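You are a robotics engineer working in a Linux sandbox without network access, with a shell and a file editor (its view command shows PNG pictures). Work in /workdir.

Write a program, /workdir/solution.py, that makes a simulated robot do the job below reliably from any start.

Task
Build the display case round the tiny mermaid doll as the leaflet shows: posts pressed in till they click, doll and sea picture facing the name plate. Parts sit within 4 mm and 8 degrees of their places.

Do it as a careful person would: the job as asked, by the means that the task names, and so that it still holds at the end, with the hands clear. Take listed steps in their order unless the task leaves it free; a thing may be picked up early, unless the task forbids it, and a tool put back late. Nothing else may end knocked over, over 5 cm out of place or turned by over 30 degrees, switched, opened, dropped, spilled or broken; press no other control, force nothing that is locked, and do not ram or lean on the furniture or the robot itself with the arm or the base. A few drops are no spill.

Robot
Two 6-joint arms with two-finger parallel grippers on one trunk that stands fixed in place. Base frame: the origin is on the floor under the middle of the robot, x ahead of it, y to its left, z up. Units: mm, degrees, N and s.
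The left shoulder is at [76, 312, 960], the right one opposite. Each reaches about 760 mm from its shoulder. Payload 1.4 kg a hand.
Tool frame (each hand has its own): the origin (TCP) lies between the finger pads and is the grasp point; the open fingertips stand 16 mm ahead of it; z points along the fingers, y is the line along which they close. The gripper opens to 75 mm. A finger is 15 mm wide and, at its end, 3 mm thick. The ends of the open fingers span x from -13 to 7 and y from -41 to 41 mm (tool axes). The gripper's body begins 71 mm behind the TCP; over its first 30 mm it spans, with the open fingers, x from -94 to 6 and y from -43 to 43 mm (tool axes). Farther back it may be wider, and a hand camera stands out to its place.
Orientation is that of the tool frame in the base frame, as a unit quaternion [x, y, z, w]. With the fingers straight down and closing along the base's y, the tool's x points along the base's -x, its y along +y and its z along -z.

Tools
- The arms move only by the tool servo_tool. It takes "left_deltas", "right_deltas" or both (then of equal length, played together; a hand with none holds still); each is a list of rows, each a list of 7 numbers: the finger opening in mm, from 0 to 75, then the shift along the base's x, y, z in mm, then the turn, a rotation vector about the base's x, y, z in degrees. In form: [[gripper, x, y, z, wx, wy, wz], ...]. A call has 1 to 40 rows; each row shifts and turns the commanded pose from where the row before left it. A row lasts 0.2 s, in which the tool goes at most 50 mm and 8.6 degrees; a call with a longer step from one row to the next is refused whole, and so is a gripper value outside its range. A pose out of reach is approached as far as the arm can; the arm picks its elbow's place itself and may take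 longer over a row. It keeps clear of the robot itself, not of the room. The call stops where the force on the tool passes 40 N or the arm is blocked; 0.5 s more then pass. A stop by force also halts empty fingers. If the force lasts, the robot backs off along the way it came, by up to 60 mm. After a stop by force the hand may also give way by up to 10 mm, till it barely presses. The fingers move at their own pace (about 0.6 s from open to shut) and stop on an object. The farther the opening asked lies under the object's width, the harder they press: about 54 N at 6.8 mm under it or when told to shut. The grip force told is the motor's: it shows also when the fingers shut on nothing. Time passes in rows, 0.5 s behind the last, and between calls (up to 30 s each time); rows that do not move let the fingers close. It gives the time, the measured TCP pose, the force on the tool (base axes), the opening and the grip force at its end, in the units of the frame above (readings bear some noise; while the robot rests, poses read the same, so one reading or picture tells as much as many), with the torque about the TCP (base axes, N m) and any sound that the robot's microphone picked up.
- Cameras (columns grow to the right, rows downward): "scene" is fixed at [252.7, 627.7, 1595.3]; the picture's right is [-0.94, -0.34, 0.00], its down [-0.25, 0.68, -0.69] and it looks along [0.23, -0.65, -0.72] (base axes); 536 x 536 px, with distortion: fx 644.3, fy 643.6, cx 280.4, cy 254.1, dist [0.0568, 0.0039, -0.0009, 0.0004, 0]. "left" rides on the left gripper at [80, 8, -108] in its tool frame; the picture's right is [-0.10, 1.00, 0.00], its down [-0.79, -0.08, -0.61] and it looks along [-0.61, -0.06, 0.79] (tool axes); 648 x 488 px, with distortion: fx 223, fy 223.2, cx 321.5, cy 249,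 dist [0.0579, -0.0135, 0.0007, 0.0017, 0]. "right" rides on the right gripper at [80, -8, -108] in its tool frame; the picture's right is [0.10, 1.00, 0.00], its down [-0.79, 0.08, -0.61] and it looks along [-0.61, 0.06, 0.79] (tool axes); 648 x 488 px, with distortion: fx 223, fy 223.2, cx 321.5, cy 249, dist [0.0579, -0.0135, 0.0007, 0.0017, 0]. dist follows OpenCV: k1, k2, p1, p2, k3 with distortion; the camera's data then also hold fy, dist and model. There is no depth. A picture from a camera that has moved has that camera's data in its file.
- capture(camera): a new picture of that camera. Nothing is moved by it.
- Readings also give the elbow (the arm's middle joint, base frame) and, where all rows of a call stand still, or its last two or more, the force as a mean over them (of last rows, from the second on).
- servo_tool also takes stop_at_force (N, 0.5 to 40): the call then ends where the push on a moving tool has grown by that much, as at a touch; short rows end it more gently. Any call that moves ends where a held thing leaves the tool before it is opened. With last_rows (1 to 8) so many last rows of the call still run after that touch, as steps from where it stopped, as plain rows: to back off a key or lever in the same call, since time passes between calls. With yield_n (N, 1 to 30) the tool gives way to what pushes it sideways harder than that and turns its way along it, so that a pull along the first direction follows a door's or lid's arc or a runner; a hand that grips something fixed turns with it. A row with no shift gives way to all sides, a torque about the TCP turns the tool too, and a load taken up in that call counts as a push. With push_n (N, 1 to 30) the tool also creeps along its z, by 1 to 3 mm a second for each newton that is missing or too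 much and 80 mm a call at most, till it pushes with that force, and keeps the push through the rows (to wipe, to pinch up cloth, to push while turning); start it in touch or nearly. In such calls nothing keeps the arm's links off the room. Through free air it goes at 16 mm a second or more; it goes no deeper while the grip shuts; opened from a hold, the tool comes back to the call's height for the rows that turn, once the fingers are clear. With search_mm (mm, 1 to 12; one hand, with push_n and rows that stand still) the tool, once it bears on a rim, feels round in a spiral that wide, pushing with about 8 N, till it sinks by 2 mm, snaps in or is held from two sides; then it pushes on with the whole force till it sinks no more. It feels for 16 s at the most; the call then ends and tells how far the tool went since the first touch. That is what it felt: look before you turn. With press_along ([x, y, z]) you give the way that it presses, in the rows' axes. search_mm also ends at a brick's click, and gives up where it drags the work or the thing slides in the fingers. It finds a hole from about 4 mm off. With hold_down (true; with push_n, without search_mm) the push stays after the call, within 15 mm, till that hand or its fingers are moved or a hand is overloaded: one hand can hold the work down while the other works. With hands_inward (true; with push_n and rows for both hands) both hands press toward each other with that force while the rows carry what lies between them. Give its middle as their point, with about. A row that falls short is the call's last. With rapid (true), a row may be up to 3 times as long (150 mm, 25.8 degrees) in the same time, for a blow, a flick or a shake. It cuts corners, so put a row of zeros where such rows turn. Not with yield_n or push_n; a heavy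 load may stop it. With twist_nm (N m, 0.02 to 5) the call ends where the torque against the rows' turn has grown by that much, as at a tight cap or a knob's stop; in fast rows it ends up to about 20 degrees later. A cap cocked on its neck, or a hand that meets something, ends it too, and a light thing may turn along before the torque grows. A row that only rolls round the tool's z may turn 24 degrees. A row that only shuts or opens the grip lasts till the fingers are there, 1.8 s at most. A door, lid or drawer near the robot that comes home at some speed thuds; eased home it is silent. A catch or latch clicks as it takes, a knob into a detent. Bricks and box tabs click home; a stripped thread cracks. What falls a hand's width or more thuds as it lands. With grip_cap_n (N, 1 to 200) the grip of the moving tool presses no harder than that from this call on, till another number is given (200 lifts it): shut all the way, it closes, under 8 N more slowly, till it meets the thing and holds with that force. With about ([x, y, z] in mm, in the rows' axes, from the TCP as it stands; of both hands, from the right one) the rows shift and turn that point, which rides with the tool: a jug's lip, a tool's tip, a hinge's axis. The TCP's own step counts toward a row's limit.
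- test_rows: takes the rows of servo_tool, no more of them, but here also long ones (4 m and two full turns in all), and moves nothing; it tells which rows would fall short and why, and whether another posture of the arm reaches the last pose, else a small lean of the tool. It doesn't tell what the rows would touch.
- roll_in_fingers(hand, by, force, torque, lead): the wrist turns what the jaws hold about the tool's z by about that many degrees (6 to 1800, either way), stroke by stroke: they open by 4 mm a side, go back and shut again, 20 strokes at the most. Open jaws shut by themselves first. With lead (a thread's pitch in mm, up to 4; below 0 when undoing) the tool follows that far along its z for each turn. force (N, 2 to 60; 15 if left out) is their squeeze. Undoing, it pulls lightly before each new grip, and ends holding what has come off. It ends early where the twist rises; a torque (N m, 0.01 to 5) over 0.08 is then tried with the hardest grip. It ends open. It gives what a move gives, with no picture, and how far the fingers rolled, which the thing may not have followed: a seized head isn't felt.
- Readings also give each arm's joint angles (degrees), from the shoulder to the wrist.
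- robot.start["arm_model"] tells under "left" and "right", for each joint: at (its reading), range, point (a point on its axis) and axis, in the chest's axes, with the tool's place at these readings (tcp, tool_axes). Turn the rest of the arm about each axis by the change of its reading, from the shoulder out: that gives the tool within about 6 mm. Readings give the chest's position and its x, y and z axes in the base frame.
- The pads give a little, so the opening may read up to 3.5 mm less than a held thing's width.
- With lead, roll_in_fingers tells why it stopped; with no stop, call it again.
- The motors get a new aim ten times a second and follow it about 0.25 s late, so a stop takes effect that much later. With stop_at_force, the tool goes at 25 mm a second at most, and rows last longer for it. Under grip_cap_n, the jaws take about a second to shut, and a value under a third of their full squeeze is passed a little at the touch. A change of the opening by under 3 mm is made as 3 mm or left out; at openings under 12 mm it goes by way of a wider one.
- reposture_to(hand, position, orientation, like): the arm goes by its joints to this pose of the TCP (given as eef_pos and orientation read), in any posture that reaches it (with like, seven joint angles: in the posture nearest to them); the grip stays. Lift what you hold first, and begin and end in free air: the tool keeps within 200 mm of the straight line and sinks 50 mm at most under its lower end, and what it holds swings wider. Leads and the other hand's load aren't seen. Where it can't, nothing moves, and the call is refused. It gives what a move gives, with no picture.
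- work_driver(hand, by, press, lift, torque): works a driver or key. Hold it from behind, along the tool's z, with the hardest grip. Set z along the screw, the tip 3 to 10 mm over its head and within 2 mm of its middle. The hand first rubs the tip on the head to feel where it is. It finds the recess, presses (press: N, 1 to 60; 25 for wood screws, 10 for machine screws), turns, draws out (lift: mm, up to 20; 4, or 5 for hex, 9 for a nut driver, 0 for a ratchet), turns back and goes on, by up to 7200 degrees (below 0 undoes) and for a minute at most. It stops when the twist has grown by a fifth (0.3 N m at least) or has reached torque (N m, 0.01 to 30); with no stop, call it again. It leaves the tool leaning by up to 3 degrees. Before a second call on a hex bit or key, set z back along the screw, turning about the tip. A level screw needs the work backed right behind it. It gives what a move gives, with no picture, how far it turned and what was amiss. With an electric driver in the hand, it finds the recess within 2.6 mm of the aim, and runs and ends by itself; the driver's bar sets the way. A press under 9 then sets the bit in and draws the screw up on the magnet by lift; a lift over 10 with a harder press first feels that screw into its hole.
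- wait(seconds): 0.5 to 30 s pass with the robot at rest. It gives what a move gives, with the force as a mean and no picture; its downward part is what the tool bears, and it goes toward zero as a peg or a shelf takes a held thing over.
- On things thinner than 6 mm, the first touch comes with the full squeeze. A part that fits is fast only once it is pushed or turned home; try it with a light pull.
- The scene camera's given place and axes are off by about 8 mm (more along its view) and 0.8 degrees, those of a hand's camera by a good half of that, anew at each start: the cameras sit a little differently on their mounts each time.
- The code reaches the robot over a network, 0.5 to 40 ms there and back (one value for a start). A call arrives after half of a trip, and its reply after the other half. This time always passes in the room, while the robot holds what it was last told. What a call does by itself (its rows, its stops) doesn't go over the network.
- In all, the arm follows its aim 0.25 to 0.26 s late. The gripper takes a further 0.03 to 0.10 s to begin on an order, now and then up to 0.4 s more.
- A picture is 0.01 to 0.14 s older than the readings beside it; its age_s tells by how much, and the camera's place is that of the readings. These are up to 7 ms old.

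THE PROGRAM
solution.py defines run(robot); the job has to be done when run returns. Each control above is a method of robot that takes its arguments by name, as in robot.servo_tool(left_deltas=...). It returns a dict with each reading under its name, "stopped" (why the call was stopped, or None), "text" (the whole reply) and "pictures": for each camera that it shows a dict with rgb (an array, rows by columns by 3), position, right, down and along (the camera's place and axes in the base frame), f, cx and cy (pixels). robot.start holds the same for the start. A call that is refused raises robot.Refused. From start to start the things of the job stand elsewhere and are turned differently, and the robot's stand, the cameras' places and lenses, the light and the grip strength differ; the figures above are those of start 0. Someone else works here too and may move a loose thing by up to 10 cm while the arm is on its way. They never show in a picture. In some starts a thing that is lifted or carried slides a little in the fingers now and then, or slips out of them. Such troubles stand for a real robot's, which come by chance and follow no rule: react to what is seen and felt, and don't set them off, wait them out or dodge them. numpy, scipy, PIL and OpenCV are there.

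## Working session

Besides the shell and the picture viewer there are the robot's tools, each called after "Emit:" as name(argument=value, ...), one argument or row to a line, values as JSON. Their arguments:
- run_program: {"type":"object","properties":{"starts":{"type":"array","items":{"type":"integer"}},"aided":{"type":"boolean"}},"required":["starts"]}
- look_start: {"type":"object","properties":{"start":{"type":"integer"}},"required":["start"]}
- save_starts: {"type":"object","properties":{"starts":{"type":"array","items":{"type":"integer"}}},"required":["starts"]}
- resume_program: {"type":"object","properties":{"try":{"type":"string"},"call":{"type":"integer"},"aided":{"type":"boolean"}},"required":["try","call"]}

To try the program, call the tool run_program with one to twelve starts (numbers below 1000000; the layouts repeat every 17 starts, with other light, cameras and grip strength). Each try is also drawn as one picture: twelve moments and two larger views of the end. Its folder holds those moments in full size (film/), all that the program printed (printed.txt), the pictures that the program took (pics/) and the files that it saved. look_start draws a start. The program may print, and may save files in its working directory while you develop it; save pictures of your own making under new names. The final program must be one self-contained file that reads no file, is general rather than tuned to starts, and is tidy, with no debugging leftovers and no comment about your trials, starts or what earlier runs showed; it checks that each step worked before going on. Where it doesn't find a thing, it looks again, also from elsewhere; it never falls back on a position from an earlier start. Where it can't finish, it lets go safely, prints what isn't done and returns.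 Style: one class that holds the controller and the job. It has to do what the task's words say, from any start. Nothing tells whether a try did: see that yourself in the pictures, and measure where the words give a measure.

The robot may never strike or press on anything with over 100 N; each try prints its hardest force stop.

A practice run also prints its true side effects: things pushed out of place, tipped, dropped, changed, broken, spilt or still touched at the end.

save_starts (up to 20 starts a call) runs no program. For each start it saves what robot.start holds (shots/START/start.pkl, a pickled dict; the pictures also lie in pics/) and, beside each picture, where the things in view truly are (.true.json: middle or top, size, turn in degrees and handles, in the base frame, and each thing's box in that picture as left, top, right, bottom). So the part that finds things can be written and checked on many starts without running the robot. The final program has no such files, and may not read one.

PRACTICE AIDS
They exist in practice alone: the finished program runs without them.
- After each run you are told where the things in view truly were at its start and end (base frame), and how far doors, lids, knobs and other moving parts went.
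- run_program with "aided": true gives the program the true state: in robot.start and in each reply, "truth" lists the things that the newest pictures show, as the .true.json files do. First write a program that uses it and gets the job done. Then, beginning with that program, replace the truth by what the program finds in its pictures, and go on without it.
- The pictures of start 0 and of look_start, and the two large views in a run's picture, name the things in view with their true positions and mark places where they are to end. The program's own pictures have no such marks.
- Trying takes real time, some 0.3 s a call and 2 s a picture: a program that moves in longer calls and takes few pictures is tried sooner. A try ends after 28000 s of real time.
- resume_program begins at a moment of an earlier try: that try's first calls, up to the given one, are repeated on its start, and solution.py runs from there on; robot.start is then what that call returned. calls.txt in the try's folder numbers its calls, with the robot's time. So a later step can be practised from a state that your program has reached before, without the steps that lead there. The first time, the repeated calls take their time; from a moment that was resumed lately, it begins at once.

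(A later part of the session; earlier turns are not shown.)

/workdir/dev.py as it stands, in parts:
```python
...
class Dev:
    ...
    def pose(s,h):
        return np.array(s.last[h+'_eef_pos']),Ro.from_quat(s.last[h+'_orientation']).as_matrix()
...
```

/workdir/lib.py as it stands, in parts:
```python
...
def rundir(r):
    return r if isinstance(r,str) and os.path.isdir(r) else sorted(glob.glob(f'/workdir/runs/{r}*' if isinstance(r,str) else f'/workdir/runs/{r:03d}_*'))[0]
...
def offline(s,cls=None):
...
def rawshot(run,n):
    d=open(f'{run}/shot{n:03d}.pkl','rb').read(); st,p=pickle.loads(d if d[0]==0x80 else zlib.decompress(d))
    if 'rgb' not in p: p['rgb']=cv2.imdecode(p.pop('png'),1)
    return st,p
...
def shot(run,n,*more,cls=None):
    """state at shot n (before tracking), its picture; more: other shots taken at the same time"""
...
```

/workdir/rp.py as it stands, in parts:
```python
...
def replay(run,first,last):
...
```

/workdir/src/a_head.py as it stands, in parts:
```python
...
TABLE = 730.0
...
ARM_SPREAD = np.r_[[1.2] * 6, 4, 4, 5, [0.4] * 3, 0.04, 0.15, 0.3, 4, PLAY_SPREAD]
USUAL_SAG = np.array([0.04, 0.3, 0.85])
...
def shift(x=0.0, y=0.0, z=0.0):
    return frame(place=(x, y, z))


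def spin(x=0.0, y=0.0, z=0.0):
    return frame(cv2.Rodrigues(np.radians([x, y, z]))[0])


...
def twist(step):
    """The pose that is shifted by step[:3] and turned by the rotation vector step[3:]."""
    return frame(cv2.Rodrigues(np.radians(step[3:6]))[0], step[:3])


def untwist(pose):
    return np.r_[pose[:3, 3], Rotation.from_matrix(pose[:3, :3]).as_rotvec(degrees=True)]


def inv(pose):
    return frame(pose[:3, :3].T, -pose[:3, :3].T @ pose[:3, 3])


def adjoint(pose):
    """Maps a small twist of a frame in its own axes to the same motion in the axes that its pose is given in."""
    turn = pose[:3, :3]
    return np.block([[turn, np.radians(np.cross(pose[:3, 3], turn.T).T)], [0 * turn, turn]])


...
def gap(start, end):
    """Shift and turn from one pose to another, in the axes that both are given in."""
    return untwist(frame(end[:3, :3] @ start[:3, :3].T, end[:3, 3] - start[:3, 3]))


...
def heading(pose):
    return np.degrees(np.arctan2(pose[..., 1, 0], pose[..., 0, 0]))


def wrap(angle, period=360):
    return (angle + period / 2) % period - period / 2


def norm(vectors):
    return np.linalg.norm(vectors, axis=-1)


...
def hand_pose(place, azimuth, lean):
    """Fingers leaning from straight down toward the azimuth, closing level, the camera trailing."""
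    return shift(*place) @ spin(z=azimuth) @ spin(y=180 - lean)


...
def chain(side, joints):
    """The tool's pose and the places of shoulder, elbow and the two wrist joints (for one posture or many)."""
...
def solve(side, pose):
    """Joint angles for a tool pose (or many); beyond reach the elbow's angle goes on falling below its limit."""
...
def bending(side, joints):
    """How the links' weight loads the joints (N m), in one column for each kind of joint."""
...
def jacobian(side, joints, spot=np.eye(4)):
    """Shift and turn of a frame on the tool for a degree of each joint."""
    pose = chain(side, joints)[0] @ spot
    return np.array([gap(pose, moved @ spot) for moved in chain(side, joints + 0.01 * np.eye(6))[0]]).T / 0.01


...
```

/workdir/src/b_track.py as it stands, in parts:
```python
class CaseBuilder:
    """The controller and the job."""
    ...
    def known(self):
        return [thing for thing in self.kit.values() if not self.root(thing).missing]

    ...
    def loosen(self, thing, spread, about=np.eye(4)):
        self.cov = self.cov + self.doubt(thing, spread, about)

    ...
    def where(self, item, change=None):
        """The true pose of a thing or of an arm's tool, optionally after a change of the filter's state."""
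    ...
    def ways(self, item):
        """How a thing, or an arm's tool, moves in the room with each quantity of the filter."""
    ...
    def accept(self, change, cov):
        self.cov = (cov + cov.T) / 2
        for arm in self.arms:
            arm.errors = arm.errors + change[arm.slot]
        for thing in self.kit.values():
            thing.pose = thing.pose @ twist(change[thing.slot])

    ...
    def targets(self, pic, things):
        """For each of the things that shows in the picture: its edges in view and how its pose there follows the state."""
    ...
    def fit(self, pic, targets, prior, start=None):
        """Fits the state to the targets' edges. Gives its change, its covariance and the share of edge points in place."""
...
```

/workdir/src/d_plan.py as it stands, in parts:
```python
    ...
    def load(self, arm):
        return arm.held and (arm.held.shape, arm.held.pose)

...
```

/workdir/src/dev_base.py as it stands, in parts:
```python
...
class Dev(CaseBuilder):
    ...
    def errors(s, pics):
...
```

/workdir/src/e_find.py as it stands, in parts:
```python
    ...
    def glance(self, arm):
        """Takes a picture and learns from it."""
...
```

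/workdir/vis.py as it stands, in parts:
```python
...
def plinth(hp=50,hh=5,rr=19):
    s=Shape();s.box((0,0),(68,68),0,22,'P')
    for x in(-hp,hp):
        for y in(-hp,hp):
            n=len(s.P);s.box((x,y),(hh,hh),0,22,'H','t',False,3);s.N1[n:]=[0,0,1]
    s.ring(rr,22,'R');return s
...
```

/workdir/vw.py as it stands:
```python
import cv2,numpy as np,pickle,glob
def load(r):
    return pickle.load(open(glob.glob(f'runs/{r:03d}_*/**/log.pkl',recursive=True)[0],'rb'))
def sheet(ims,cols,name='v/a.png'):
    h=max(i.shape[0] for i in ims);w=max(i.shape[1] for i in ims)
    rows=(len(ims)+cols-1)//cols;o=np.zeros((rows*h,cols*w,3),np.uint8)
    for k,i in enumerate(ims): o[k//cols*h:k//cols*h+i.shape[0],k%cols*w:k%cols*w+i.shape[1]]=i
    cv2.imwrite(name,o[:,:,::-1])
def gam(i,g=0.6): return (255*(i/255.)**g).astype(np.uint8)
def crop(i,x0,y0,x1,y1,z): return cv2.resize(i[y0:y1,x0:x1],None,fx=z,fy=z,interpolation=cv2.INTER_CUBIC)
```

```bash
cd /workdir && cat > t26.py <<'E'
from lib import *
from scipy.optimize import least_squares
D={}
for run in sorted(glob.glob('runs/02[23]_start*')):
    sh=sorted(glob.glob(run+'/shot*.pkl'))
    if len(sh)<60: continue
    rows={-1:[],1:[]}; T=None; prev=None
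    for n in range(3,min(len(sh),200)):
        st,p=rawshot(run,n); b=CaseBuilder.__new__(CaseBuilder); b.__dict__.update(st)
        if T is None:
            c=[t for t in p['truth'] or [] if 'plinth' in t['name']]
            if c: T=shift(*c[0]['centre'][:2],TABLE)@spin(z=c[0]['yaw'])
        if prev is not None and n>16:
            # state after tracking previous shots; valid if the joints haven't changed
            for a,(j,told) in zip(b.arms,prev):
                pass
        if n>16:
            for a in b.arms:
                if b.plinth.tally[int(a.side>0),0]>100 or True:
                    B=min((b.plinth.pose@spin(z=k) for k in (0,90,180,270)),key=lambda P:abs(heading(inv(T)@P)))
                    rows[a.side].append((a.joints.copy(),T@inv(B)@b.where(a),a.told))
        prev=[(a.joints,a.told) for a in b.arms]
    D[run]=rows
    for side,R in rows.items():
        R=R[::3]
        G=np.array([gap(t,w) for j,w,t in R]); L=np.array([untwist(inv(t)@w) for j,w,t in R])
        def res(x): return np.concatenate([gap(chain(side,j+x[:6]+bending(side,j)@x[6:9])[0],w)*(1,1,1,4,4,4) for j,w,t in R]+[(x[6:9]-USUAL_SAG)/(.04,.15,.3)*3])
        s=least_squares(res,np.r_[np.zeros(6),USUAL_SAG])
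        print(run[9:],side,'tool-frame err',L.mean(0).round(1),'sd',L.std(0).round(1),'| fit',s.x.round(1),'rms',np.sqrt((s.fun**2).mean()).round(1),flush=True)
E
python3 t26.py
```

```text
start18 -1 tool-frame err [-2.1 -4.6 -5.1 -0.9 -1.8  1.1] sd [4.5 3.4 3.8 2.8 2.1 2.1] | fit [ 0.9 -5.5  2.7 -4.6  0.7  0.6  0.3  0.4  1. ] rms 3.2
start18 1 tool-frame err [ 5.8 -2.9  2.7  0.2  2.2 -0.2] sd [4.3 2.9 1.7 1.3 1.3 1.3] | fit [ 0.   1.9 -1.9  2.9  1.8 -0.9 -0.   0.4  0.2] rms 1.6
start22 -1 tool-frame err [ 0.5 -1.7 -3.5  0.8 -0.9 -1.7] sd [2.6 1.7 2.2 1.  1.3 0.5] | fit [-0.8 -2.3  0.9 -1.1 -2.2  1.3  0.1  0.3  0.9] rms 1.3
start22 1 tool-frame err [11.1 -5.7  1.6 -1.7  2.8  1.4] sd [4.4 6.  3.7 1.7 1.2 2. ] | fit [-1.3  3.7 -3.   5.4 -0.4 -1.5 -0.1  0.4  0.1] rms 2.7
start25 -1 tool-frame err [1.2 2.8 0.7 0.2 1.1 0.9] sd [2.  2.3 1.1 1.2 0.6 0.9] | fit [-0.2  1.5 -1.7  2.4  0.2 -1.6 -0.   0.4  0.6] rms 1.1
start25 1 tool-frame err [-0.9 -1.1 -1.1  0.4  0.  -2.3] sd [0.7 1.6 0.7 0.3 0.2 0.2] | fit [ 0.1 -0.9  0.2 -0.5  0.2 -2.   0.1  0.3  0.7] rms 0.9
start38 -1 tool-frame err [-0.2  1.3 -3.  -0.3 -0.   2.7] sd [1.  1.2 1.1 0.4 0.6 0.3] | fit [ 0.1 -1.5  0.5 -0.8  0.3 -2.3  0.1  0.4  0.9] rms 1.1
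start38 1 tool-frame err [ 4.4 -6.   2.3 -1.4  1.6 -3.9] sd [5.  4.4 4.  1.1 1.3 1.6] | fit [-1.   2.9 -2.4  3.1 -1.6 -5.5 -0.1  0.8  0.8] rms 2.7
start28 -1 tool-frame err [-0.4 -3.7 -4.7 -1.6 -0.5  0.6] sd [3.1 2.7 3.5 1.  3.  1.2] | fit [ 1.5 -3.6  2.  -3.2  2.8  1.4  0.1  0.4  1. ] rms 1.9
start28 1 tool-frame err [-1.2  1.4 -2.2  1.1  0.2  0.1] sd [0.9 1.  1.7 0.6 0.8 0.5] | fit [ 0.6 -1.6  0.1 -0.8  1.4  0.9  0.1  0.2  0.8] rms 1.1
start29 -1 tool-frame err [ 2.6  0.4 -1.3 -0.2  0.9 -1.8] sd [1.5 2.1 1.1 0.6 0.4 0.2] | fit [-0.1 -0.1 -0.4  0.6  0.8  1.5  0.   0.4  0.6] rms 1.0
start29 1 tool-frame err [ 0.2 -2.3  0.8  1.   0.7 -3.5] sd [1.  1.2 1.5 0.4 1.  0.2] | fit [ 0.8  0.1 -0.7  0.4  1.8 -3.   0.   0.4  0.6] rms 0.9
start30 -1 tool-frame err [ 6.5 -0.5 -3.7  0.9  0.6 -1.9] sd [2.1 1.2 1.1 0.2 0.1 0.2] | fit [-0.7  1.  -2.1  3.  -0.4 -0.4  0.   0.3  0.8] rms 1.0
start30 1 tool-frame err [-2.8  3.7 -6.2  0.3 -1.9 -3.9] sd [2.1 1.6 3.  0.8 0.5 0.4] | fit [ 1.9 -0.2 -1.   0.1  2.8 -2.9  0.   0.2  1.3] rms 1.4
start31 -1 tool-frame err [-0.6 -1.2 -4.2 -1.  -0.7  0.7] sd [2.2 2.2 2.1 1.6 1.3 1.4] | fit [ 0.2 -3.4  1.9 -3.1  0.1  0.4  0.1  0.4  1.2] rms 1.6
start31 1 tool-frame err [-5.1  1.  -1.4  0.3 -1.1 -4.6] sd [2.4 2.1 2.3 0.7 0.2 0.7] | fit [ 0.6 -1.9  0.2 -1.7 -0.1 -3.6  0.1  0.3  0.8] rms 1.2
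start34 -1 tool-frame err [-0.3 -0.5 -2.  -0.4 -0.1  0.8] sd [1.  1.  1.3 0.4 0.5 0.4] | fit [ 0.2 -1.5  0.6 -0.9  0.2 -0.4  0.1  0.4  0.9] rms 0.9
start34 1 tool-frame err [ 1.1 -1.2 -0.4 -0.6  0.1 -0.7] sd [1.7 1.6 1.7 0.3 0.7 0.5] | fit [-0.5  0.2 -0.4  0.7 -1.1 -1.3  0.   0.4  0.5] rms 0.9
start36 -1 tool-frame err [ 1.4  0.9  2.8 -0.7  2.   0.7] sd [1.6 2.7 0.9 1.8 0.9 0.9] | fit [ 0.8  2.3 -1.8  2.4  1.9 -0.3 -0.1  0.2  0.6] rms 1.8
start36 1 tool-frame err [ 1.5 -4.3 -0.3 -0.2  0.5 -1.7] sd [1.9 3.5 1.7 0.7 0.5 0.6] | fit [-0.3  0.1 -0.5  0.5 -0.1 -2.1  0.   0.4  0.7] rms 2.4
start37 -1 tool-frame err [ 2.5  2.5  0.1 -0.1  0.7  0.7] sd [1.  1.3 1.5 0.4 0.3 0.8] | fit [-0.2  0.4 -0.6  0.9  0.3 -1.1  0.   0.4  0.7] rms 1.1
start37 1 tool-frame err [ 3.   0.2 -1.4 -0.7  0.2  2.7] sd [2.1 2.1 1.8 0.4 0.9 0.4] | fit [-0.9  0.2 -1.1  1.3 -1.2  1.7  0.   0.3  0.8] rms 0.7
```

```bash
cd /workdir && cat > t27.py <<'E'
from lib import *
D={}
for run in sorted(glob.glob('runs/02[123]_start*')):
    sh=sorted(glob.glob(run+'/shot*.pkl'))
    if len(sh)<60: continue
    rows={-1:[],1:[]}; T=None; last=None
    S=[]
    for n in range(3,len(sh)+1):
        st,p=rawshot(run,n); b=CaseBuilder.__new__(CaseBuilder); b.__dict__.update(st)
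        if T is None:
            c=[t for t in p['truth'] or [] if 'plinth' in t['name']]
            if c: T=shift(*c[0]['centre'][:2],TABLE)@spin(z=c[0]['yaw'])
        S.append((n,b,p['arm'].side,p['truth']))
    # relative camera pose by a free fit on each picture
    for (n,b,side,truth),(n2,b2,_,_) in zip(S,S[2:]):
        if n<14: continue
        a,a2=b.arms[side>0],b2.arms[side>0]
        c=[t for t in truth or [] if 'plinth' in t['name']]
        if not c: continue
        T=shift(*c[0]['centre'][:2],TABLE)@spin(z=c[0]['yaw'])
        t=b2.plinth.tally[int(side>0)]
        if t[0]<150 or t[1]/t[0]<.8: continue
        if rows[side] and np.abs(rows[side][-1][0]-a.joints).max()<3: continue
        a2=Record(**{**vars(a2),'joints':a.joints,'loads':a.loads,'trail':a.trail})
        B=min((b2.plinth.pose@spin(z=k) for k in (0,90,180,270)),key=lambda P:abs(heading(inv(T)@P)))
        rows[side].append((a.joints+a.trail,T@inv(B)@b2.where(a2),a.told,a.held and a.held.kind,T))
    D[run]=rows; print(run,len(rows[-1]),len(rows[1]),flush=True)
pickle.dump(D,open('cal27.pkl','wb'))
E
python3 t27.py
```

```text
runs/021_start18 1 4
runs/021_start21 10 3
runs/021_start22 1 17
runs/021_start23 13 6
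runs/022_start18 9 5
runs/022_start22 7 7
runs/022_start25 9 2
runs/022_start38 4 9
runs/023_start28 12 5
runs/023_start29 9 12
runs/023_start30 7 25
runs/023_start31 13 6
runs/023_start34 10 10
runs/023_start36 7 11
runs/023_start37 7 8
```

```bash
cd /workdir && cat > t28.py <<'E'
from lib import *
from scipy.optimize import least_squares
D=pickle.load(open('cal27.pkl','rb'))
for run,rows in D.items():
  for side,R in rows.items():
    if len(R)<7: continue
    E=np.array([gap(t,w) for j,w,t,_,_ in R])
    def res(x):
        G=shift(*R[0][4][:3,3])@spin(z=x[9])@shift(*-R[0][4][:3,3])
        return np.concatenate([gap(shift(z=x[10])@chain(side,j+x[:6]+bending(side,j)@x[6:9])[0],G@w)*(1,1,1,4,4,4) for j,w,t,_,_ in R]+[(x[6:9]-USUAL_SAG)/(.04,.15,.3),[x[9]/.4,x[10]/3]])
    s=least_squares(res,np.r_[np.zeros(6),USUAL_SAG,0,0])
    print(run[5:],side,len(R),'|pos|',norm(E[:,:3]).mean().round(1),'|rot|',norm(E[:,3:]).mean().round(1),'| fit',s.x.round(1),'rms',np.sqrt((s.fun[:-5].reshape(-1,6)**2).mean(0)).round(1),flush=True)
E
python3 t28.py
```

```text
021_start21 -1 10 |pos| 3.2 |rot| 2.8 | fit [ 0.4 -0.7  1.1 -2.2  0.2 -2.3  0.   0.3  0.3 -0.3  4.6] rms [0.9 1.  0.4 0.9 0.7 1.2]
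021_start22 1 17 |pos| 13.2 |rot| 4.8 | fit [-1.4  3.2 -3.2  5.1 -0.3 -0.8 -0.   0.2  0.6 -1.3  2.1] rms [0.8 0.8 0.5 0.4 0.4 0.4]
021_start23 -1 13 |pos| 2.1 |rot| 0.8 | fit [ 0.1 -1.2  0.2 -0.8  0.2  0.1  0.1  0.3  0.9 -0.3  1.1] rms [0.5 0.5 0.5 0.4 0.4 0.4]
022_start18 -1 9 |pos| 10.3 |rot| 4.8 | fit [ 1.  -4.9  2.9 -5.5  0.2 -0.3  0.3  0.5  2.4 -1.   5.5] rms [4.6 5.1 3.7 1.5 3.2 0.7]
022_start22 -1 7 |pos| 6.1 |rot| 2.6 | fit [-1.  -2.2  0.8 -1.  -2.5  0.9  0.1  0.3  1.2 -0.   1.2] rms [1.6 1.4 1.2 0.6 0.9 0.6]
022_start22 1 7 |pos| 12.3 |rot| 4.6 | fit [-1.2  3.6 -3.5  5.  -0.4 -0.9 -0.   0.4  0.7 -0.6  4.8] rms [1.2 1.2 0.9 0.2 0.6 0.3]
022_start25 -1 9 |pos| 3.9 |rot| 2.0 | fit [-0.3  1.7 -1.6  2.2  0.3 -1.4 -0.   0.4  0.2  0.2  1. ] rms [1.6 1.8 0.7 0.5 0.7 0.7]
022_start38 1 9 |pos| 9.9 |rot| 5.0 | fit [-0.9  2.7 -1.5  2.4 -1.1 -4.9 -0.1  0.4  0.5 -0.6  5.1] rms [1.2 1.3 1.1 0.9 0.7 0.9]
023_start28 -1 12 |pos| 5.5 |rot| 4.0 | fit [ 1.4 -3.   2.7 -4.3  2.5  0.8  0.1  0.3  1.8 -0.5  5.3] rms [2.4 3.1 1.4 1.2 1.  0.9]
023_start29 -1 9 |pos| 3.4 |rot| 2.2 | fit [-0.1 -0.2 -0.1  0.3  0.8  1.7  0.   0.5  0.7  0.2  1.3] rms [0.6 0.7 0.3 0.6 0.7 0.2]
023_start29 1 12 |pos| 2.5 |rot| 4.0 | fit [ 0.8  0.1 -0.3 -0.   1.7 -3.1  0.   0.5  0.7  0.1  2.1] rms [0.4 0.4 0.7 0.4 0.3 0.2]
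023_start30 -1 7 |pos| 5.2 |rot| 2.0 | fit [-0.5  0.  -0.5  1.5 -0.1  0.5  0.   0.3  0.8  0.6  1.6] rms [1.1 1.1 0.3 0.7 0.4 0.6]
023_start30 1 25 |pos| 6.3 |rot| 5.1 | fit [ 1.4 -1.  -0.6 -0.9  1.8 -4.3  0.1  0.4  1.4  0.9  1.5] rms [1.2 0.9 1.  0.6 0.8 0.9]
023_start31 -1 13 |pos| 5.9 |rot| 2.8 | fit [ 0.2 -3.   2.1 -3.8 -0.1  0.1  0.2  0.5  2.  -0.3  4.4] rms [2.5 3.1 1.7 1.2 1.6 0.4]
023_start34 -1 10 |pos| 2.5 |rot| 1.3 | fit [ 0.  -1.   0.3 -0.9 -0.  -1.   0.1  0.4  1.2 -0.4  1.6] rms [0.8 0.7 0.9 0.3 0.4 0.3]
023_start34 1 10 |pos| 3.1 |rot| 1.3 | fit [-0.5 -0.1 -0.6  0.8 -1.  -1.2  0.   0.3  0.8 -0.1 -0.7] rms [0.2 0.4 1.  0.5 0.2 0.5]
023_start36 -1 7 |pos| 4.6 |rot| 3.1 | fit [ 1.1  1.5 -2.   2.6  1.7 -0.4 -0.   0.4  0.4  0.1 -0.8] rms [0.8 1.8 0.6 0.4 0.7 0.6]
023_start36 1 11 |pos| 4.8 |rot| 1.8 | fit [-0.  -0.1  0.8 -0.6  0.1 -1.5  0.   0.4  1.  -0.4  4.7] rms [1.1 0.7 0.4 0.4 0.4 1.5]
023_start37 -1 7 |pos| 2.8 |rot| 0.8 | fit [-0.2  0.2 -0.8  1.   0.1 -0.7  0.   0.4  0.9  0.1 -1.1] rms [0.6 1.1 1.1 0.7 0.7 0.7]
023_start37 1 8 |pos| 3.3 |rot| 2.8 | fit [-0.9 -0.  -0.5  0.9 -1.1  1.9  0.   0.4  0.8 -0.3  1. ] rms [0.3 0.4 0.3 0.2 0.2 0.1]
```

```bash
cd /workdir && cat > t29.py <<'E'
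from lib import *
for s in (0,1,5,16):
    b=offline(s)
    for a in b.arms:
        J=jacobian(a.side,a.joints); print(s,a.name,a.joints,a.told[:3,3]); print((-np.linalg.solve(J[:3,:3],J[:3,3:])).T.ravel())
for p,l in (((450,-150,800),0),((450,-150,850),20),((400,-200,800),0),((500,-100,830),30)):
    j=solve(1,hand_pose(p,0,l)); J=jacobian(1,j); print(p,l,(-np.linalg.solve(J[:3,:3],J[:3,3:])).T.ravel())
E
python3 t29.py; cat rp.py
```

```text
0 left [-35.7  23.6  82.6  73.1  90.2 -35.2] [325.  522.4 950.7]
[-0.    0.77 -0.99  0.48  0.05  0.05 -0.1   0.08 -0.11]
0 right [22.1 22.  84.9 72.9 89.4 21.7] [ 359.4 -158.8  950.7]
[ 0.    0.79 -0.97  0.5  -0.03 -0.03 -0.12 -0.05  0.07]
1 left [-43.   23.2  83.3  72.9  90.7 -42.6] [291.  559.3 950.5]
[-0.    0.76 -0.98  0.48  0.06  0.06 -0.09  0.09 -0.13]
1 right [34.  20.6 86.9 72.3 89.3 33.4] [317.6 -94.5 950.6]
[ 0.    0.79 -0.97  0.51 -0.05 -0.05 -0.11 -0.07  0.11]
5 left [-33.    5.2  91.9  82.5  90.8 -32.6] [ 263.1  463.  1012. ]
[ 0.    0.96 -0.9   0.64  0.03  0.09 -0.14  0.09 -0.11]
5 right [-33.    5.   93.7  81.5  90.6 -32.3] [ 261.6 -460.6 1005.6]
[-0.    0.97 -0.9   0.65  0.03  0.08 -0.15  0.09 -0.11]
16 left [-29.3  10.9  84.7  84.2  90.7 -28.7] [ 294.5  458.1 1014.7]
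[ 0.    0.9  -0.93  0.59  0.03  0.07 -0.14  0.08 -0.1 ]
16 right [ -8.7   8.2 103.5  69.2  90.4  -8.1] [ 316.2 -346.3  947.2]
[ 0.    0.97 -0.92  0.64  0.02  0.02 -0.17  0.02 -0.03]
(450, -150, 800) 0 [ 0.    0.61 -1.03  0.4  -0.04  0.   -0.1  -0.03  0.06]
(450, -150, 850) 20 [ 0.    0.49 -0.87  0.4   0.02 -0.   -0.1  -0.04  0.06]
(400, -200, 800) 0 [ 0.    0.6  -0.91  0.47 -0.03  0.   -0.12 -0.02  0.04]
(500, -100, 830) 30 [-0.    0.38 -0.83  0.34  0.06 -0.03 -0.08 -0.05  0.07]
# rp.py RUN first last : replay tracking over shots with the present tracker; parent changes / finds are copied from the saved states
from lib import *
Dev=devclass()
def replay(run,first,last):
    run=rundir(run); b,pic=shot(run,first,cls=Dev); prev=None
    for n in range(first,last+1):
        if not os.path.exists(f'{run}/shot{n+1:03d}.pkl'): break
        o,pic=shot(run,n); nx,_=shot(run,n+1)
        for a,oa in zip(b.arms,o.arms):
            kept=np.exp(-np.abs(oa.joints-a.joints)/.3); sl=a.slot[PLAY]; a.errors[PLAY]*=kept; b.cov[sl]*=kept[:,None]; b.cov[:,sl]*=kept; b.cov[sl,sl]+=(1-kept**2)*PLAY_SPREAD**2
            a.joints,a.loads,a.width,a.trail=oa.joints,oa.loads,oa.width,oa.trail
        pic.arm=b.arms[pic.arm.side>0]; b.seen=b.seen or {}
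        for t in pic.truth or []: b.seen[t['name']]=t
        nm=lambda p: p and p.name
        for k,t in b.kit.items():
            u=o.kit[k]; t.built=u.built
            if nm(u.parent)!=nm(t.parent):
                if u.parent.is_arm:
                    a=b.arms[u.parent.side>0]; a.held=b.put(t,a,u.pose,(1.2,.5,1.2,.7,1.5,.7),inv(u.pose))
                else:
                    t.parent.held=None; b.put(t,b.kit[u.parent.name],u.pose,(1,1,1.5,1,1,1.5))
        for a in b.arms:
            if a.held: b.loosen(a.held,(.3,.1,.3,.1,.3,.1),inv(a.held.pose))
        t0=time.process_time()
        b.snap=lambda arm:pic
        if not pic.arm.calibrated: b.glance(pic.arm)
        else: b.track(pic)
        for k in KIT:
            if b.kit[k].missing and not nx.kit[k].missing:
                b.try_out(b.kit[k],b.plinth.pose@inv(nx.plinth.pose)@nx.kit[k].pose,[pic])
        if os.environ.get('T'): print('   cpu',round(time.process_time()-t0,2))
    return b
if __name__=='__main__': replay(sys.argv[1],int(sys.argv[2]),int(sys.argv[3]))
```

```bash
cd /workdir && cat > t30.py <<'E'
# independent camera fits against truth-anchored things
from lib import *
TN={'plinth':'case plinth','lid':'case lid','block':'post block','rack':'slotted block'}
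D={}
for run in sys.argv[1:]:
    run=rundir(run); N=len(glob.glob(run+'/shot*.pkl')); rows={-1:[],1:[]}; seen={}
    for n in range(3,N-2):
        st,p=rawshot(run,n)
        for t in p['truth'] or []: seen[t['name']]=t
        side=p['arm'].side
        if n<15 or (rows[side] and np.abs(rows[side][-1][0]-p['joints']).max()<4): continue
        b0,pic=shot(run,n); b,_=shot(run,n+2)
        for a,a0 in zip(b.arms,b0.arms): a.joints,a.loads,a.trail,a.width=a0.joints,a0.loads,a0.trail,a0.width
        a=pic.arm=b.arms[side>0]
        things=[t for t in b.known() if t.name in TN and t.parent is None]
        tp=seen['case plinth']; T=shift(*tp['centre'][:2],TABLE)@spin(z=tp['yaw'])
        B=min((b.plinth.pose@spin(z=k) for k in (0,90,180,270)),key=lambda P:abs(heading(inv(T)@P))); fix=T@inv(B)
        b.cov[:]=0
        for t in things:
            if t is b.plinth: continue
            b.loosen(t,(2,2,0,0,0,1))
        b.loosen(a,[1]*6)
        tg=b.targets(pic,things)
        if not any(t.thing is b.plinth and len(t.edges)>120 for t in tg): continue
        f=b.fit(pic,tg,b.cov)
        for k in range(2):
            b.accept(f.change,b.cov); tg=b.targets(pic,things); f=b.fit(pic,tg,b.cov,0*f.change)
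        if f.share<.75: continue
        b.accept(f.change,f.cov); W=b.ways(a); P=b.where(a); W=adjoint(shift(*-P[:3,3]))@W
        C=W@b.cov@W.T; R=np.kron(np.eye(2),fix[:3,:3])
        rows[side].append((a.joints+a.trail,fix@P,a.told,a.held and a.held.kind,T,R@C@R.T,n))
    print(run,len(rows[-1]),len(rows[1]),flush=True); D[run]=rows
pickle.dump(D,open('cal30.pkl','wb'))
E
python3 t30.py 022_start18 023_start28 023_start31 022_start22 023_start30 023_start36 022_start38 023_start29
cat > t31.py <<'E'
from lib import *
from scipy.optimize import least_squares
D=pickle.load(open('cal30.pkl','rb'))
for run,rows in D.items():
  for side,R in rows.items():
    if len(R)<6: continue
    E=np.array([gap(r[2],r[1]) for r in R])
    Ws=[np.linalg.inv(np.linalg.cholesky(r[5]+np.diag([.6,.6,.6,.12,.12,.12])**2)) for r in R]
    def raw(x):
        G=shift(*R[0][4][:3,3]+[x[11],x[12],0])@spin(z=x[9])@shift(*-R[0][4][:3,3])
        return np.array([gap(shift(z=x[10])@chain(side,r[0]+x[:6]+bending(side,r[0])@x[6:9])[0]@twist(x[13:19]),G@r[1]) for r in R])
    def res(x): return np.concatenate([W@g for W,g in zip(Ws,raw(x))]+[(x[6:9]-USUAL_SAG)/(.04,.15,.3),[x[9]/.3,x[10]/3,x[11]/.5,x[12]/.5],x[13:19]/(1,1,1,.3,.3,.3)])
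    s=least_squares(res,np.r_[np.zeros(6),USUAL_SAG,np.zeros(10)],loss='soft_l1',f_scale=2)
    print(run[-11:],side,len(R),'|pos|',norm(E[:,:3]).mean().round(1),'|rot|',norm(E[:,3:]).mean().round(1),'| fit',s.x[:11].round(1),'rms',np.sqrt((raw(s.x)**2).mean(0)).round(1),'chi',np.sqrt((s.fun**2).mean()).round(1),flush=True)
E
python3 t31.py
```

```text
/workdir/runs/022_start18 17 13
/workdir/runs/023_start28 24 9
/workdir/runs/023_start31 28 15
/workdir/runs/022_start22 11 14
/workdir/runs/023_start30 23 35
/workdir/runs/023_start36 21 14
/workdir/runs/022_start38 14 13
/workdir/runs/023_start29 16 18
022_start18 -1 17 |pos| 56.9 |rot| 16.2 | fit [ 0.2 -0.4 -0.5 -4.3  0.6 -0.3  0.   0.4  0.4 -0.3  2.7] rms [0.9 0.3 1.5 0.2 0.1 0.1] chi 3.6
022_start18 1 13 |pos| 49.5 |rot| 3.2 | fit [ 0.   0.7 -0.9  2.3  1.7 -0.5  0.   0.4 -0.  -0.5  0.9] rms [0.7 0.7 1.4 0.2 0.2 0.2] chi 1.3
023_start28 -1 24 |pos| 68.9 |rot| 17.2 | fit [ 1.  -1.3  0.8 -3.4  2.6  0.9  0.1  0.4  0.6 -0.1  3.1] rms [0.9 0.8 0.6 0.2 0.2 0.2] chi 1.6
023_start28 1 9 |pos| 40.0 |rot| 2.5 | fit [ 0.5 -0.6  0.2 -1.2  1.2  0.5  0.1  0.3  0.7  0.3  2.9] rms [0.6 1.2 0.9 0.2 0.1 0.1] chi 0.8
023_start31 -1 28 |pos| 67.2 |rot| 13.5 | fit [-0.1 -0.4 -0.1 -2.9 -0.  -0.   0.   0.4  0.4 -0.   3.2] rms [0.7 0.5 1.2 0.2 0.1 0.1] chi 1.8
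023_start31 1 15 |pos| 43.3 |rot| 10.1 | fit [ 0.5 -0.7  0.2 -2.2 -0.4 -4.1  0.1  0.4  1.   0.5  1.7] rms [0.8 1.2 1.2 0.2 0.2 0.2] chi 1.3
022_start22 -1 11 |pos| 57.4 |rot| 10.7 | fit [-0.9 -1.2  0.5 -1.4 -2.3  1.5  0.1  0.5  0.7  0.2  2.4] rms [0.8 0.6 1.5 0.1 0.1 0.3] chi 1.0
022_start22 1 14 |pos| 86.0 |rot| 11.4 | fit [-0.9  1.2 -1.8  5.2 -0.5 -0.6  0.   0.4  0.7 -0.8  0.8] rms [0.7 1.3 1.1 0.2 0.2 0.2] chi 2.1
023_start30 -1 23 |pos| 72.4 |rot| 10.8 | fit [-0.6 -0.4  0.3  0.6  0.8  0.8  0.   0.3 -0.9  0.2  1.9] rms [0.6 1.  0.8 0.1 0.1 0.3] chi 1.1
023_start30 1 35 |pos| 48.4 |rot| 13.5 | fit [ 1.   0.3 -0.9 -1.1  1.8 -4.1  0.   0.3  0.6  0.4  1.8] rms [0.7 0.8 0.9 0.2 0.2 0.2] chi 1.3
023_start36 -1 21 |pos| 70.8 |rot| 19.3 | fit [ 0.9  0.1 -0.6  2.6  1.7 -0.7  0.   0.2  0.8 -0.  -2.2] rms [0.3 0.7 0.5 0.1 0.1 0.2] chi 1.3
023_start36 1 14 |pos| 5.4 |rot| 1.8 | fit [-0.   1.1  1.2 -1.1  0.1 -1.6 -0.   0.4  1.2 -0.3  9.3] rms [2.  1.7 1.4 0.2 0.2 0.4] chi 1.4
022_start38 -1 14 |pos| 80.8 |rot| 30.6 | fit [ 0.1 -0.9  0.6 -1.2  0.3 -2.1  0.   0.5  0.5  0.1  2.7] rms [0.7 0.6 1.3 0.2 0.2 0.2] chi 1.0
022_start38 1 13 |pos| 52.0 |rot| 8.6 | fit [-1.1  1.2 -0.6  2.6 -1.6 -5.1 -0.   0.3  0.9 -0.7  1.6] rms [0.9 0.9 1.6 0.2 0.2 0.2] chi 1.6
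023_start29 -1 16 |pos| 79.6 |rot| 14.2 | fit [-0.  -0.4 -0.2  0.4  0.9  1.7  0.   0.5  0.2  0.3  1.1] rms [0.6 0.6 0.7 0.2 0.1 0.1] chi 0.8
023_start29 1 18 |pos| 57.0 |rot| 10.2 | fit [ 0.7  0.  -0.3 -0.3  1.7 -3.1  0.   0.8  0.4  0.1  2.8] rms [0.8 0.6 0.8 0.2 0.1 0.1] chi 1.0
```

```bash
cd /workdir && rm -rf src_v4 && cp -r src src_v4
cat > t22.py <<'E'
from lib import *
from multiprocessing import Pool
# calibration attempts from the saved survey pictures
def one(run):
    try: b,pic=shot(run,3)
    except Exception as e: return None
    out=run[5:]; T=None
    for a in b.arms:
        sl=a.slot[:6]; b.cov[np.ix_(sl,sl)]=np.diag(ARM_SPREAD[:6]**2) if not os.environ.get('COR') else COR@COR.T
    for n in range(3,9):
        o,pic=shot(run,n)
        for t in pic.truth or []:
            if 'plinth' in t['name']: T=t
        for a,oa in zip(b.arms,o.arms): a.joints,a.loads,a.width,a.trail=oa.joints,oa.loads,oa.width,oa.trail; a.calibrated=getattr(a,'calibrated',False)
        pic.arm=b.arms[pic.arm.side>0]; b.snap=lambda arm:pic
        for t in b.kit.values(): t.tally=getattr(t,'tally',np.zeros((2,2)))
        b.glance(pic.arm); i=int(pic.arm.side>0); t=b.plinth.tally[i]
        out+=f" {pic.arm.name[0]}{n}:{100*t[1]/max(t[0],1):3.0f}/{t[0]:3.0f}{'*' if pic.arm.calibrated else ' '}"
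    if T: out+=' err '+str(np.r_[b.plinth.pose[:2,3]-T['centre'][:2],wrap(heading(b.plinth.pose)-T['yaw'],90)].round())
    return out+' '+' '.join(str(a.errors[:6].round(1)) for a in b.arms)
COR=np.diag([.4,.55,.55,2.8,1.6,2.6]); COR[0,4]=.4*1.6; COR[1,3]=.27*2.8; COR[2,3]=-.2*2.8
runs=[r for r in sorted(glob.glob('runs/017_start*')+glob.glob('runs/02[23]_start*')) if os.path.exists(r+'/shot008.pkl')]
with Pool(2) as p:
    for o in p.imap(one,runs):
        if o: print(o,flush=True)
E
export OMP_NUM_THREADS=1 OPENBLAS_NUM_THREADS=1; time python3 t22.py
```

```text
022_start18 r3: 89/305* l4: 95/305* r5: 94/305* l6: 90/305* r7: 68/243* r8: 78/298* err [ 5. -8. -1.] [ 0.9 -1.5 -1.  -2.3  0.1 -0.3] [-0.8  0.  -0.9  1.6  1.7 -0.5]
022_start22 r3: 89/305* l4: 56/305  r5: 96/267* l6: 92/305* l7: 93/267* r8: 31/305* err [-9.  4. -1.] [-1.3 -1.9  0.5  0.8 -2.7 -1.1] [ 0.5 -0.4  0.7  3.  -0.8 -1.8]
022_start25 r3: 86/305* l4: 92/305* r5: 90/305* l6: 86/305* r7: 76/305* r8: 89/127* err [ 3.  0. -0.] [-0.4  0.9 -0.5  1.4  0.1 -1.6] [-0.  -1.4  0.5 -1.3  0.3 -1.9]
022_start38 r3: 89/305* l4: 84/305* r5: 97/305* l6: 81/305* r7: 71/256* r8:  0/  0* err [ 5. -3.  0.] [ 0.2  0.2 -1.2 -0.2  0.  -1.8] [-1.8  1.3 -1.5  1.8 -1.2 -6.1]
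023_start24 r3: 84/305* l4: 99/305* r5: 97/305* l6:100/267* r7: 75/272* l8:  0/  0* err [-8.  3.  0.] [-0.8 -0.   0.6  2.2  1.2  1.5] [ 0.7 -0.9 -0.1  0.6  0.3  0.2]
023_start26 r3: 98/301* l4: 99/267* r5: 90/305* l6:100/261* l7: 89/ 36* l8: 96/ 26* err [-7.  3.  2.] [-0.1  0.7 -0.1  2.3  1.9  1.5] [ 0.3 -1.  -1.8  0.  -1.7  0.4]
023_start28 r3: 82/305* l4: 95/305* r5: 95/305* l6: 98/305* r7: 85/264* r8: 88/213* err [ 8. -2. -0.] [ 0.4  0.  -1.7 -1.3  2.5  0.4] [-0.1  0.1 -1.2 -0.6  1.6  1.3]
023_start29 r3: 95/305* l4: 94/270* r5: 97/267* l6: 98/305* r7: 89/305* r8: 77/228* err [-2. -0. -0.] [-0.6 -0.1 -0.2  0.5  0.4  1.3] [ 0.6 -1.1  0.7 -0.2  1.3 -3.1]
023_start30 r3: 98/305* l4: 77/178* r5: 98/267* l6: 92/305* r7: 98/298* r8: 93/108* err [ 12. -13.  -1.] [ 0.7  1.6 -0.8 -1.  -0.   0.7] [-0.9 -0.8 -0.8 -0.9  1.5 -4.4]
023_start31 r3: 92/305* l4: 93/305* r5: 94/305* l6: 90/305* r7: 73/252* r8: 89/132* err [ 8. -4. -0.] [-0.  -0.7 -1.  -1.8 -0.2  0.2] [-0.5 -0.8 -0.7 -1.5 -0.6 -4. ]
023_start32 r3: 92/305* l4: 88/305* r5: 96/305* l6: 99/305* r7: 77/229* r8: 63/305* err [ 1.  1. -1.] [-0.8  0.1 -0.3  0.4 -0.6  2.6] [-0.7 -1.2  0.1  0.2 -1.8 -1.2]
023_start33 r3: 99/298* l4: 64/267  r5: 92/305* l6: 75/267  r7:  0/  0* l8: 60/267  err [ 50. -16.  -6.] [0. 0. 0. 0. 0. 0.] [-1.1  0.8 -2.6 -2.8  1.5 -1.6]
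023_start34 r3: 92/305* l4: 94/271* r5: 95/267* l6: 97/305* r7: 72/237* r8: 71/132* err [ 2. -1. -0.] [-0.6 -0.4 -0.3 -0.5 -0.5 -1. ] [-0.8 -0.4 -0.9  1.2 -1.1 -1.1]
023_start36 r3: 96/251* l4: 99/267* r5: 90/305* l6: 99/267* l7: 75/116* l8:  0/  0* err [ 5. -0. -1.] [ 1.   1.3 -1.   0.5  1.8 -1. ] [-0.7  0.5 -1.4  0.  -0.2 -0.9]
023_start37 r3: 98/305* l4: 92/211* r5:100/260* l6: 93/305* r7: 72/267* r8: 96/130* err [-4.  6.  1.] [-1.3 -1.2  0.5  1.  -0.5 -1.4] [ 0.2  0.1 -1.2  1.5 -1.2  1.7]
real	0m11.321s
user	0m20.844s
sys	0m0.738s
```

```bash
cd /workdir && python3 - <<'E'
from lib import *
r=sorted(glob.glob('runs/017_start*')); print(r)
st,p=rawshot(r[0],3); print(st.keys(), p.keys()); print(vars(st['arms'][0]).keys()); print(st['cov'].shape)
try: shot(r[0],3)
except Exception as e: print(repr(e))
E
```

```text
['runs/017_start104', 'runs/017_start105', 'runs/017_start106', 'runs/017_start107', 'runs/017_start109', 'runs/017_start110', 'runs/017_start111', 'runs/017_start113', 'runs/017_start114', 'runs/017_start115', 'runs/017_start117', 'runs/017_start118']
dict_keys(['cov', 'things', 'walls', 'clicked', 'random', 'arms', 'shots']) dict_keys(['rgb', 'told', 'size', 'focal', 'middle', 'dist', 'masked', 'arm', 'n', 'call', 'truth'])
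dict_keys(['name', 'side', 'slot', 'errors', 'opening', 'held', 'is_arm', 'joints', 'loads', 'told', 'width', 'force', 'aim', 'mount', 'view'])
(50, 50)
AttributeError("'CaseBuilder' object has no attribute 'kit'")
```

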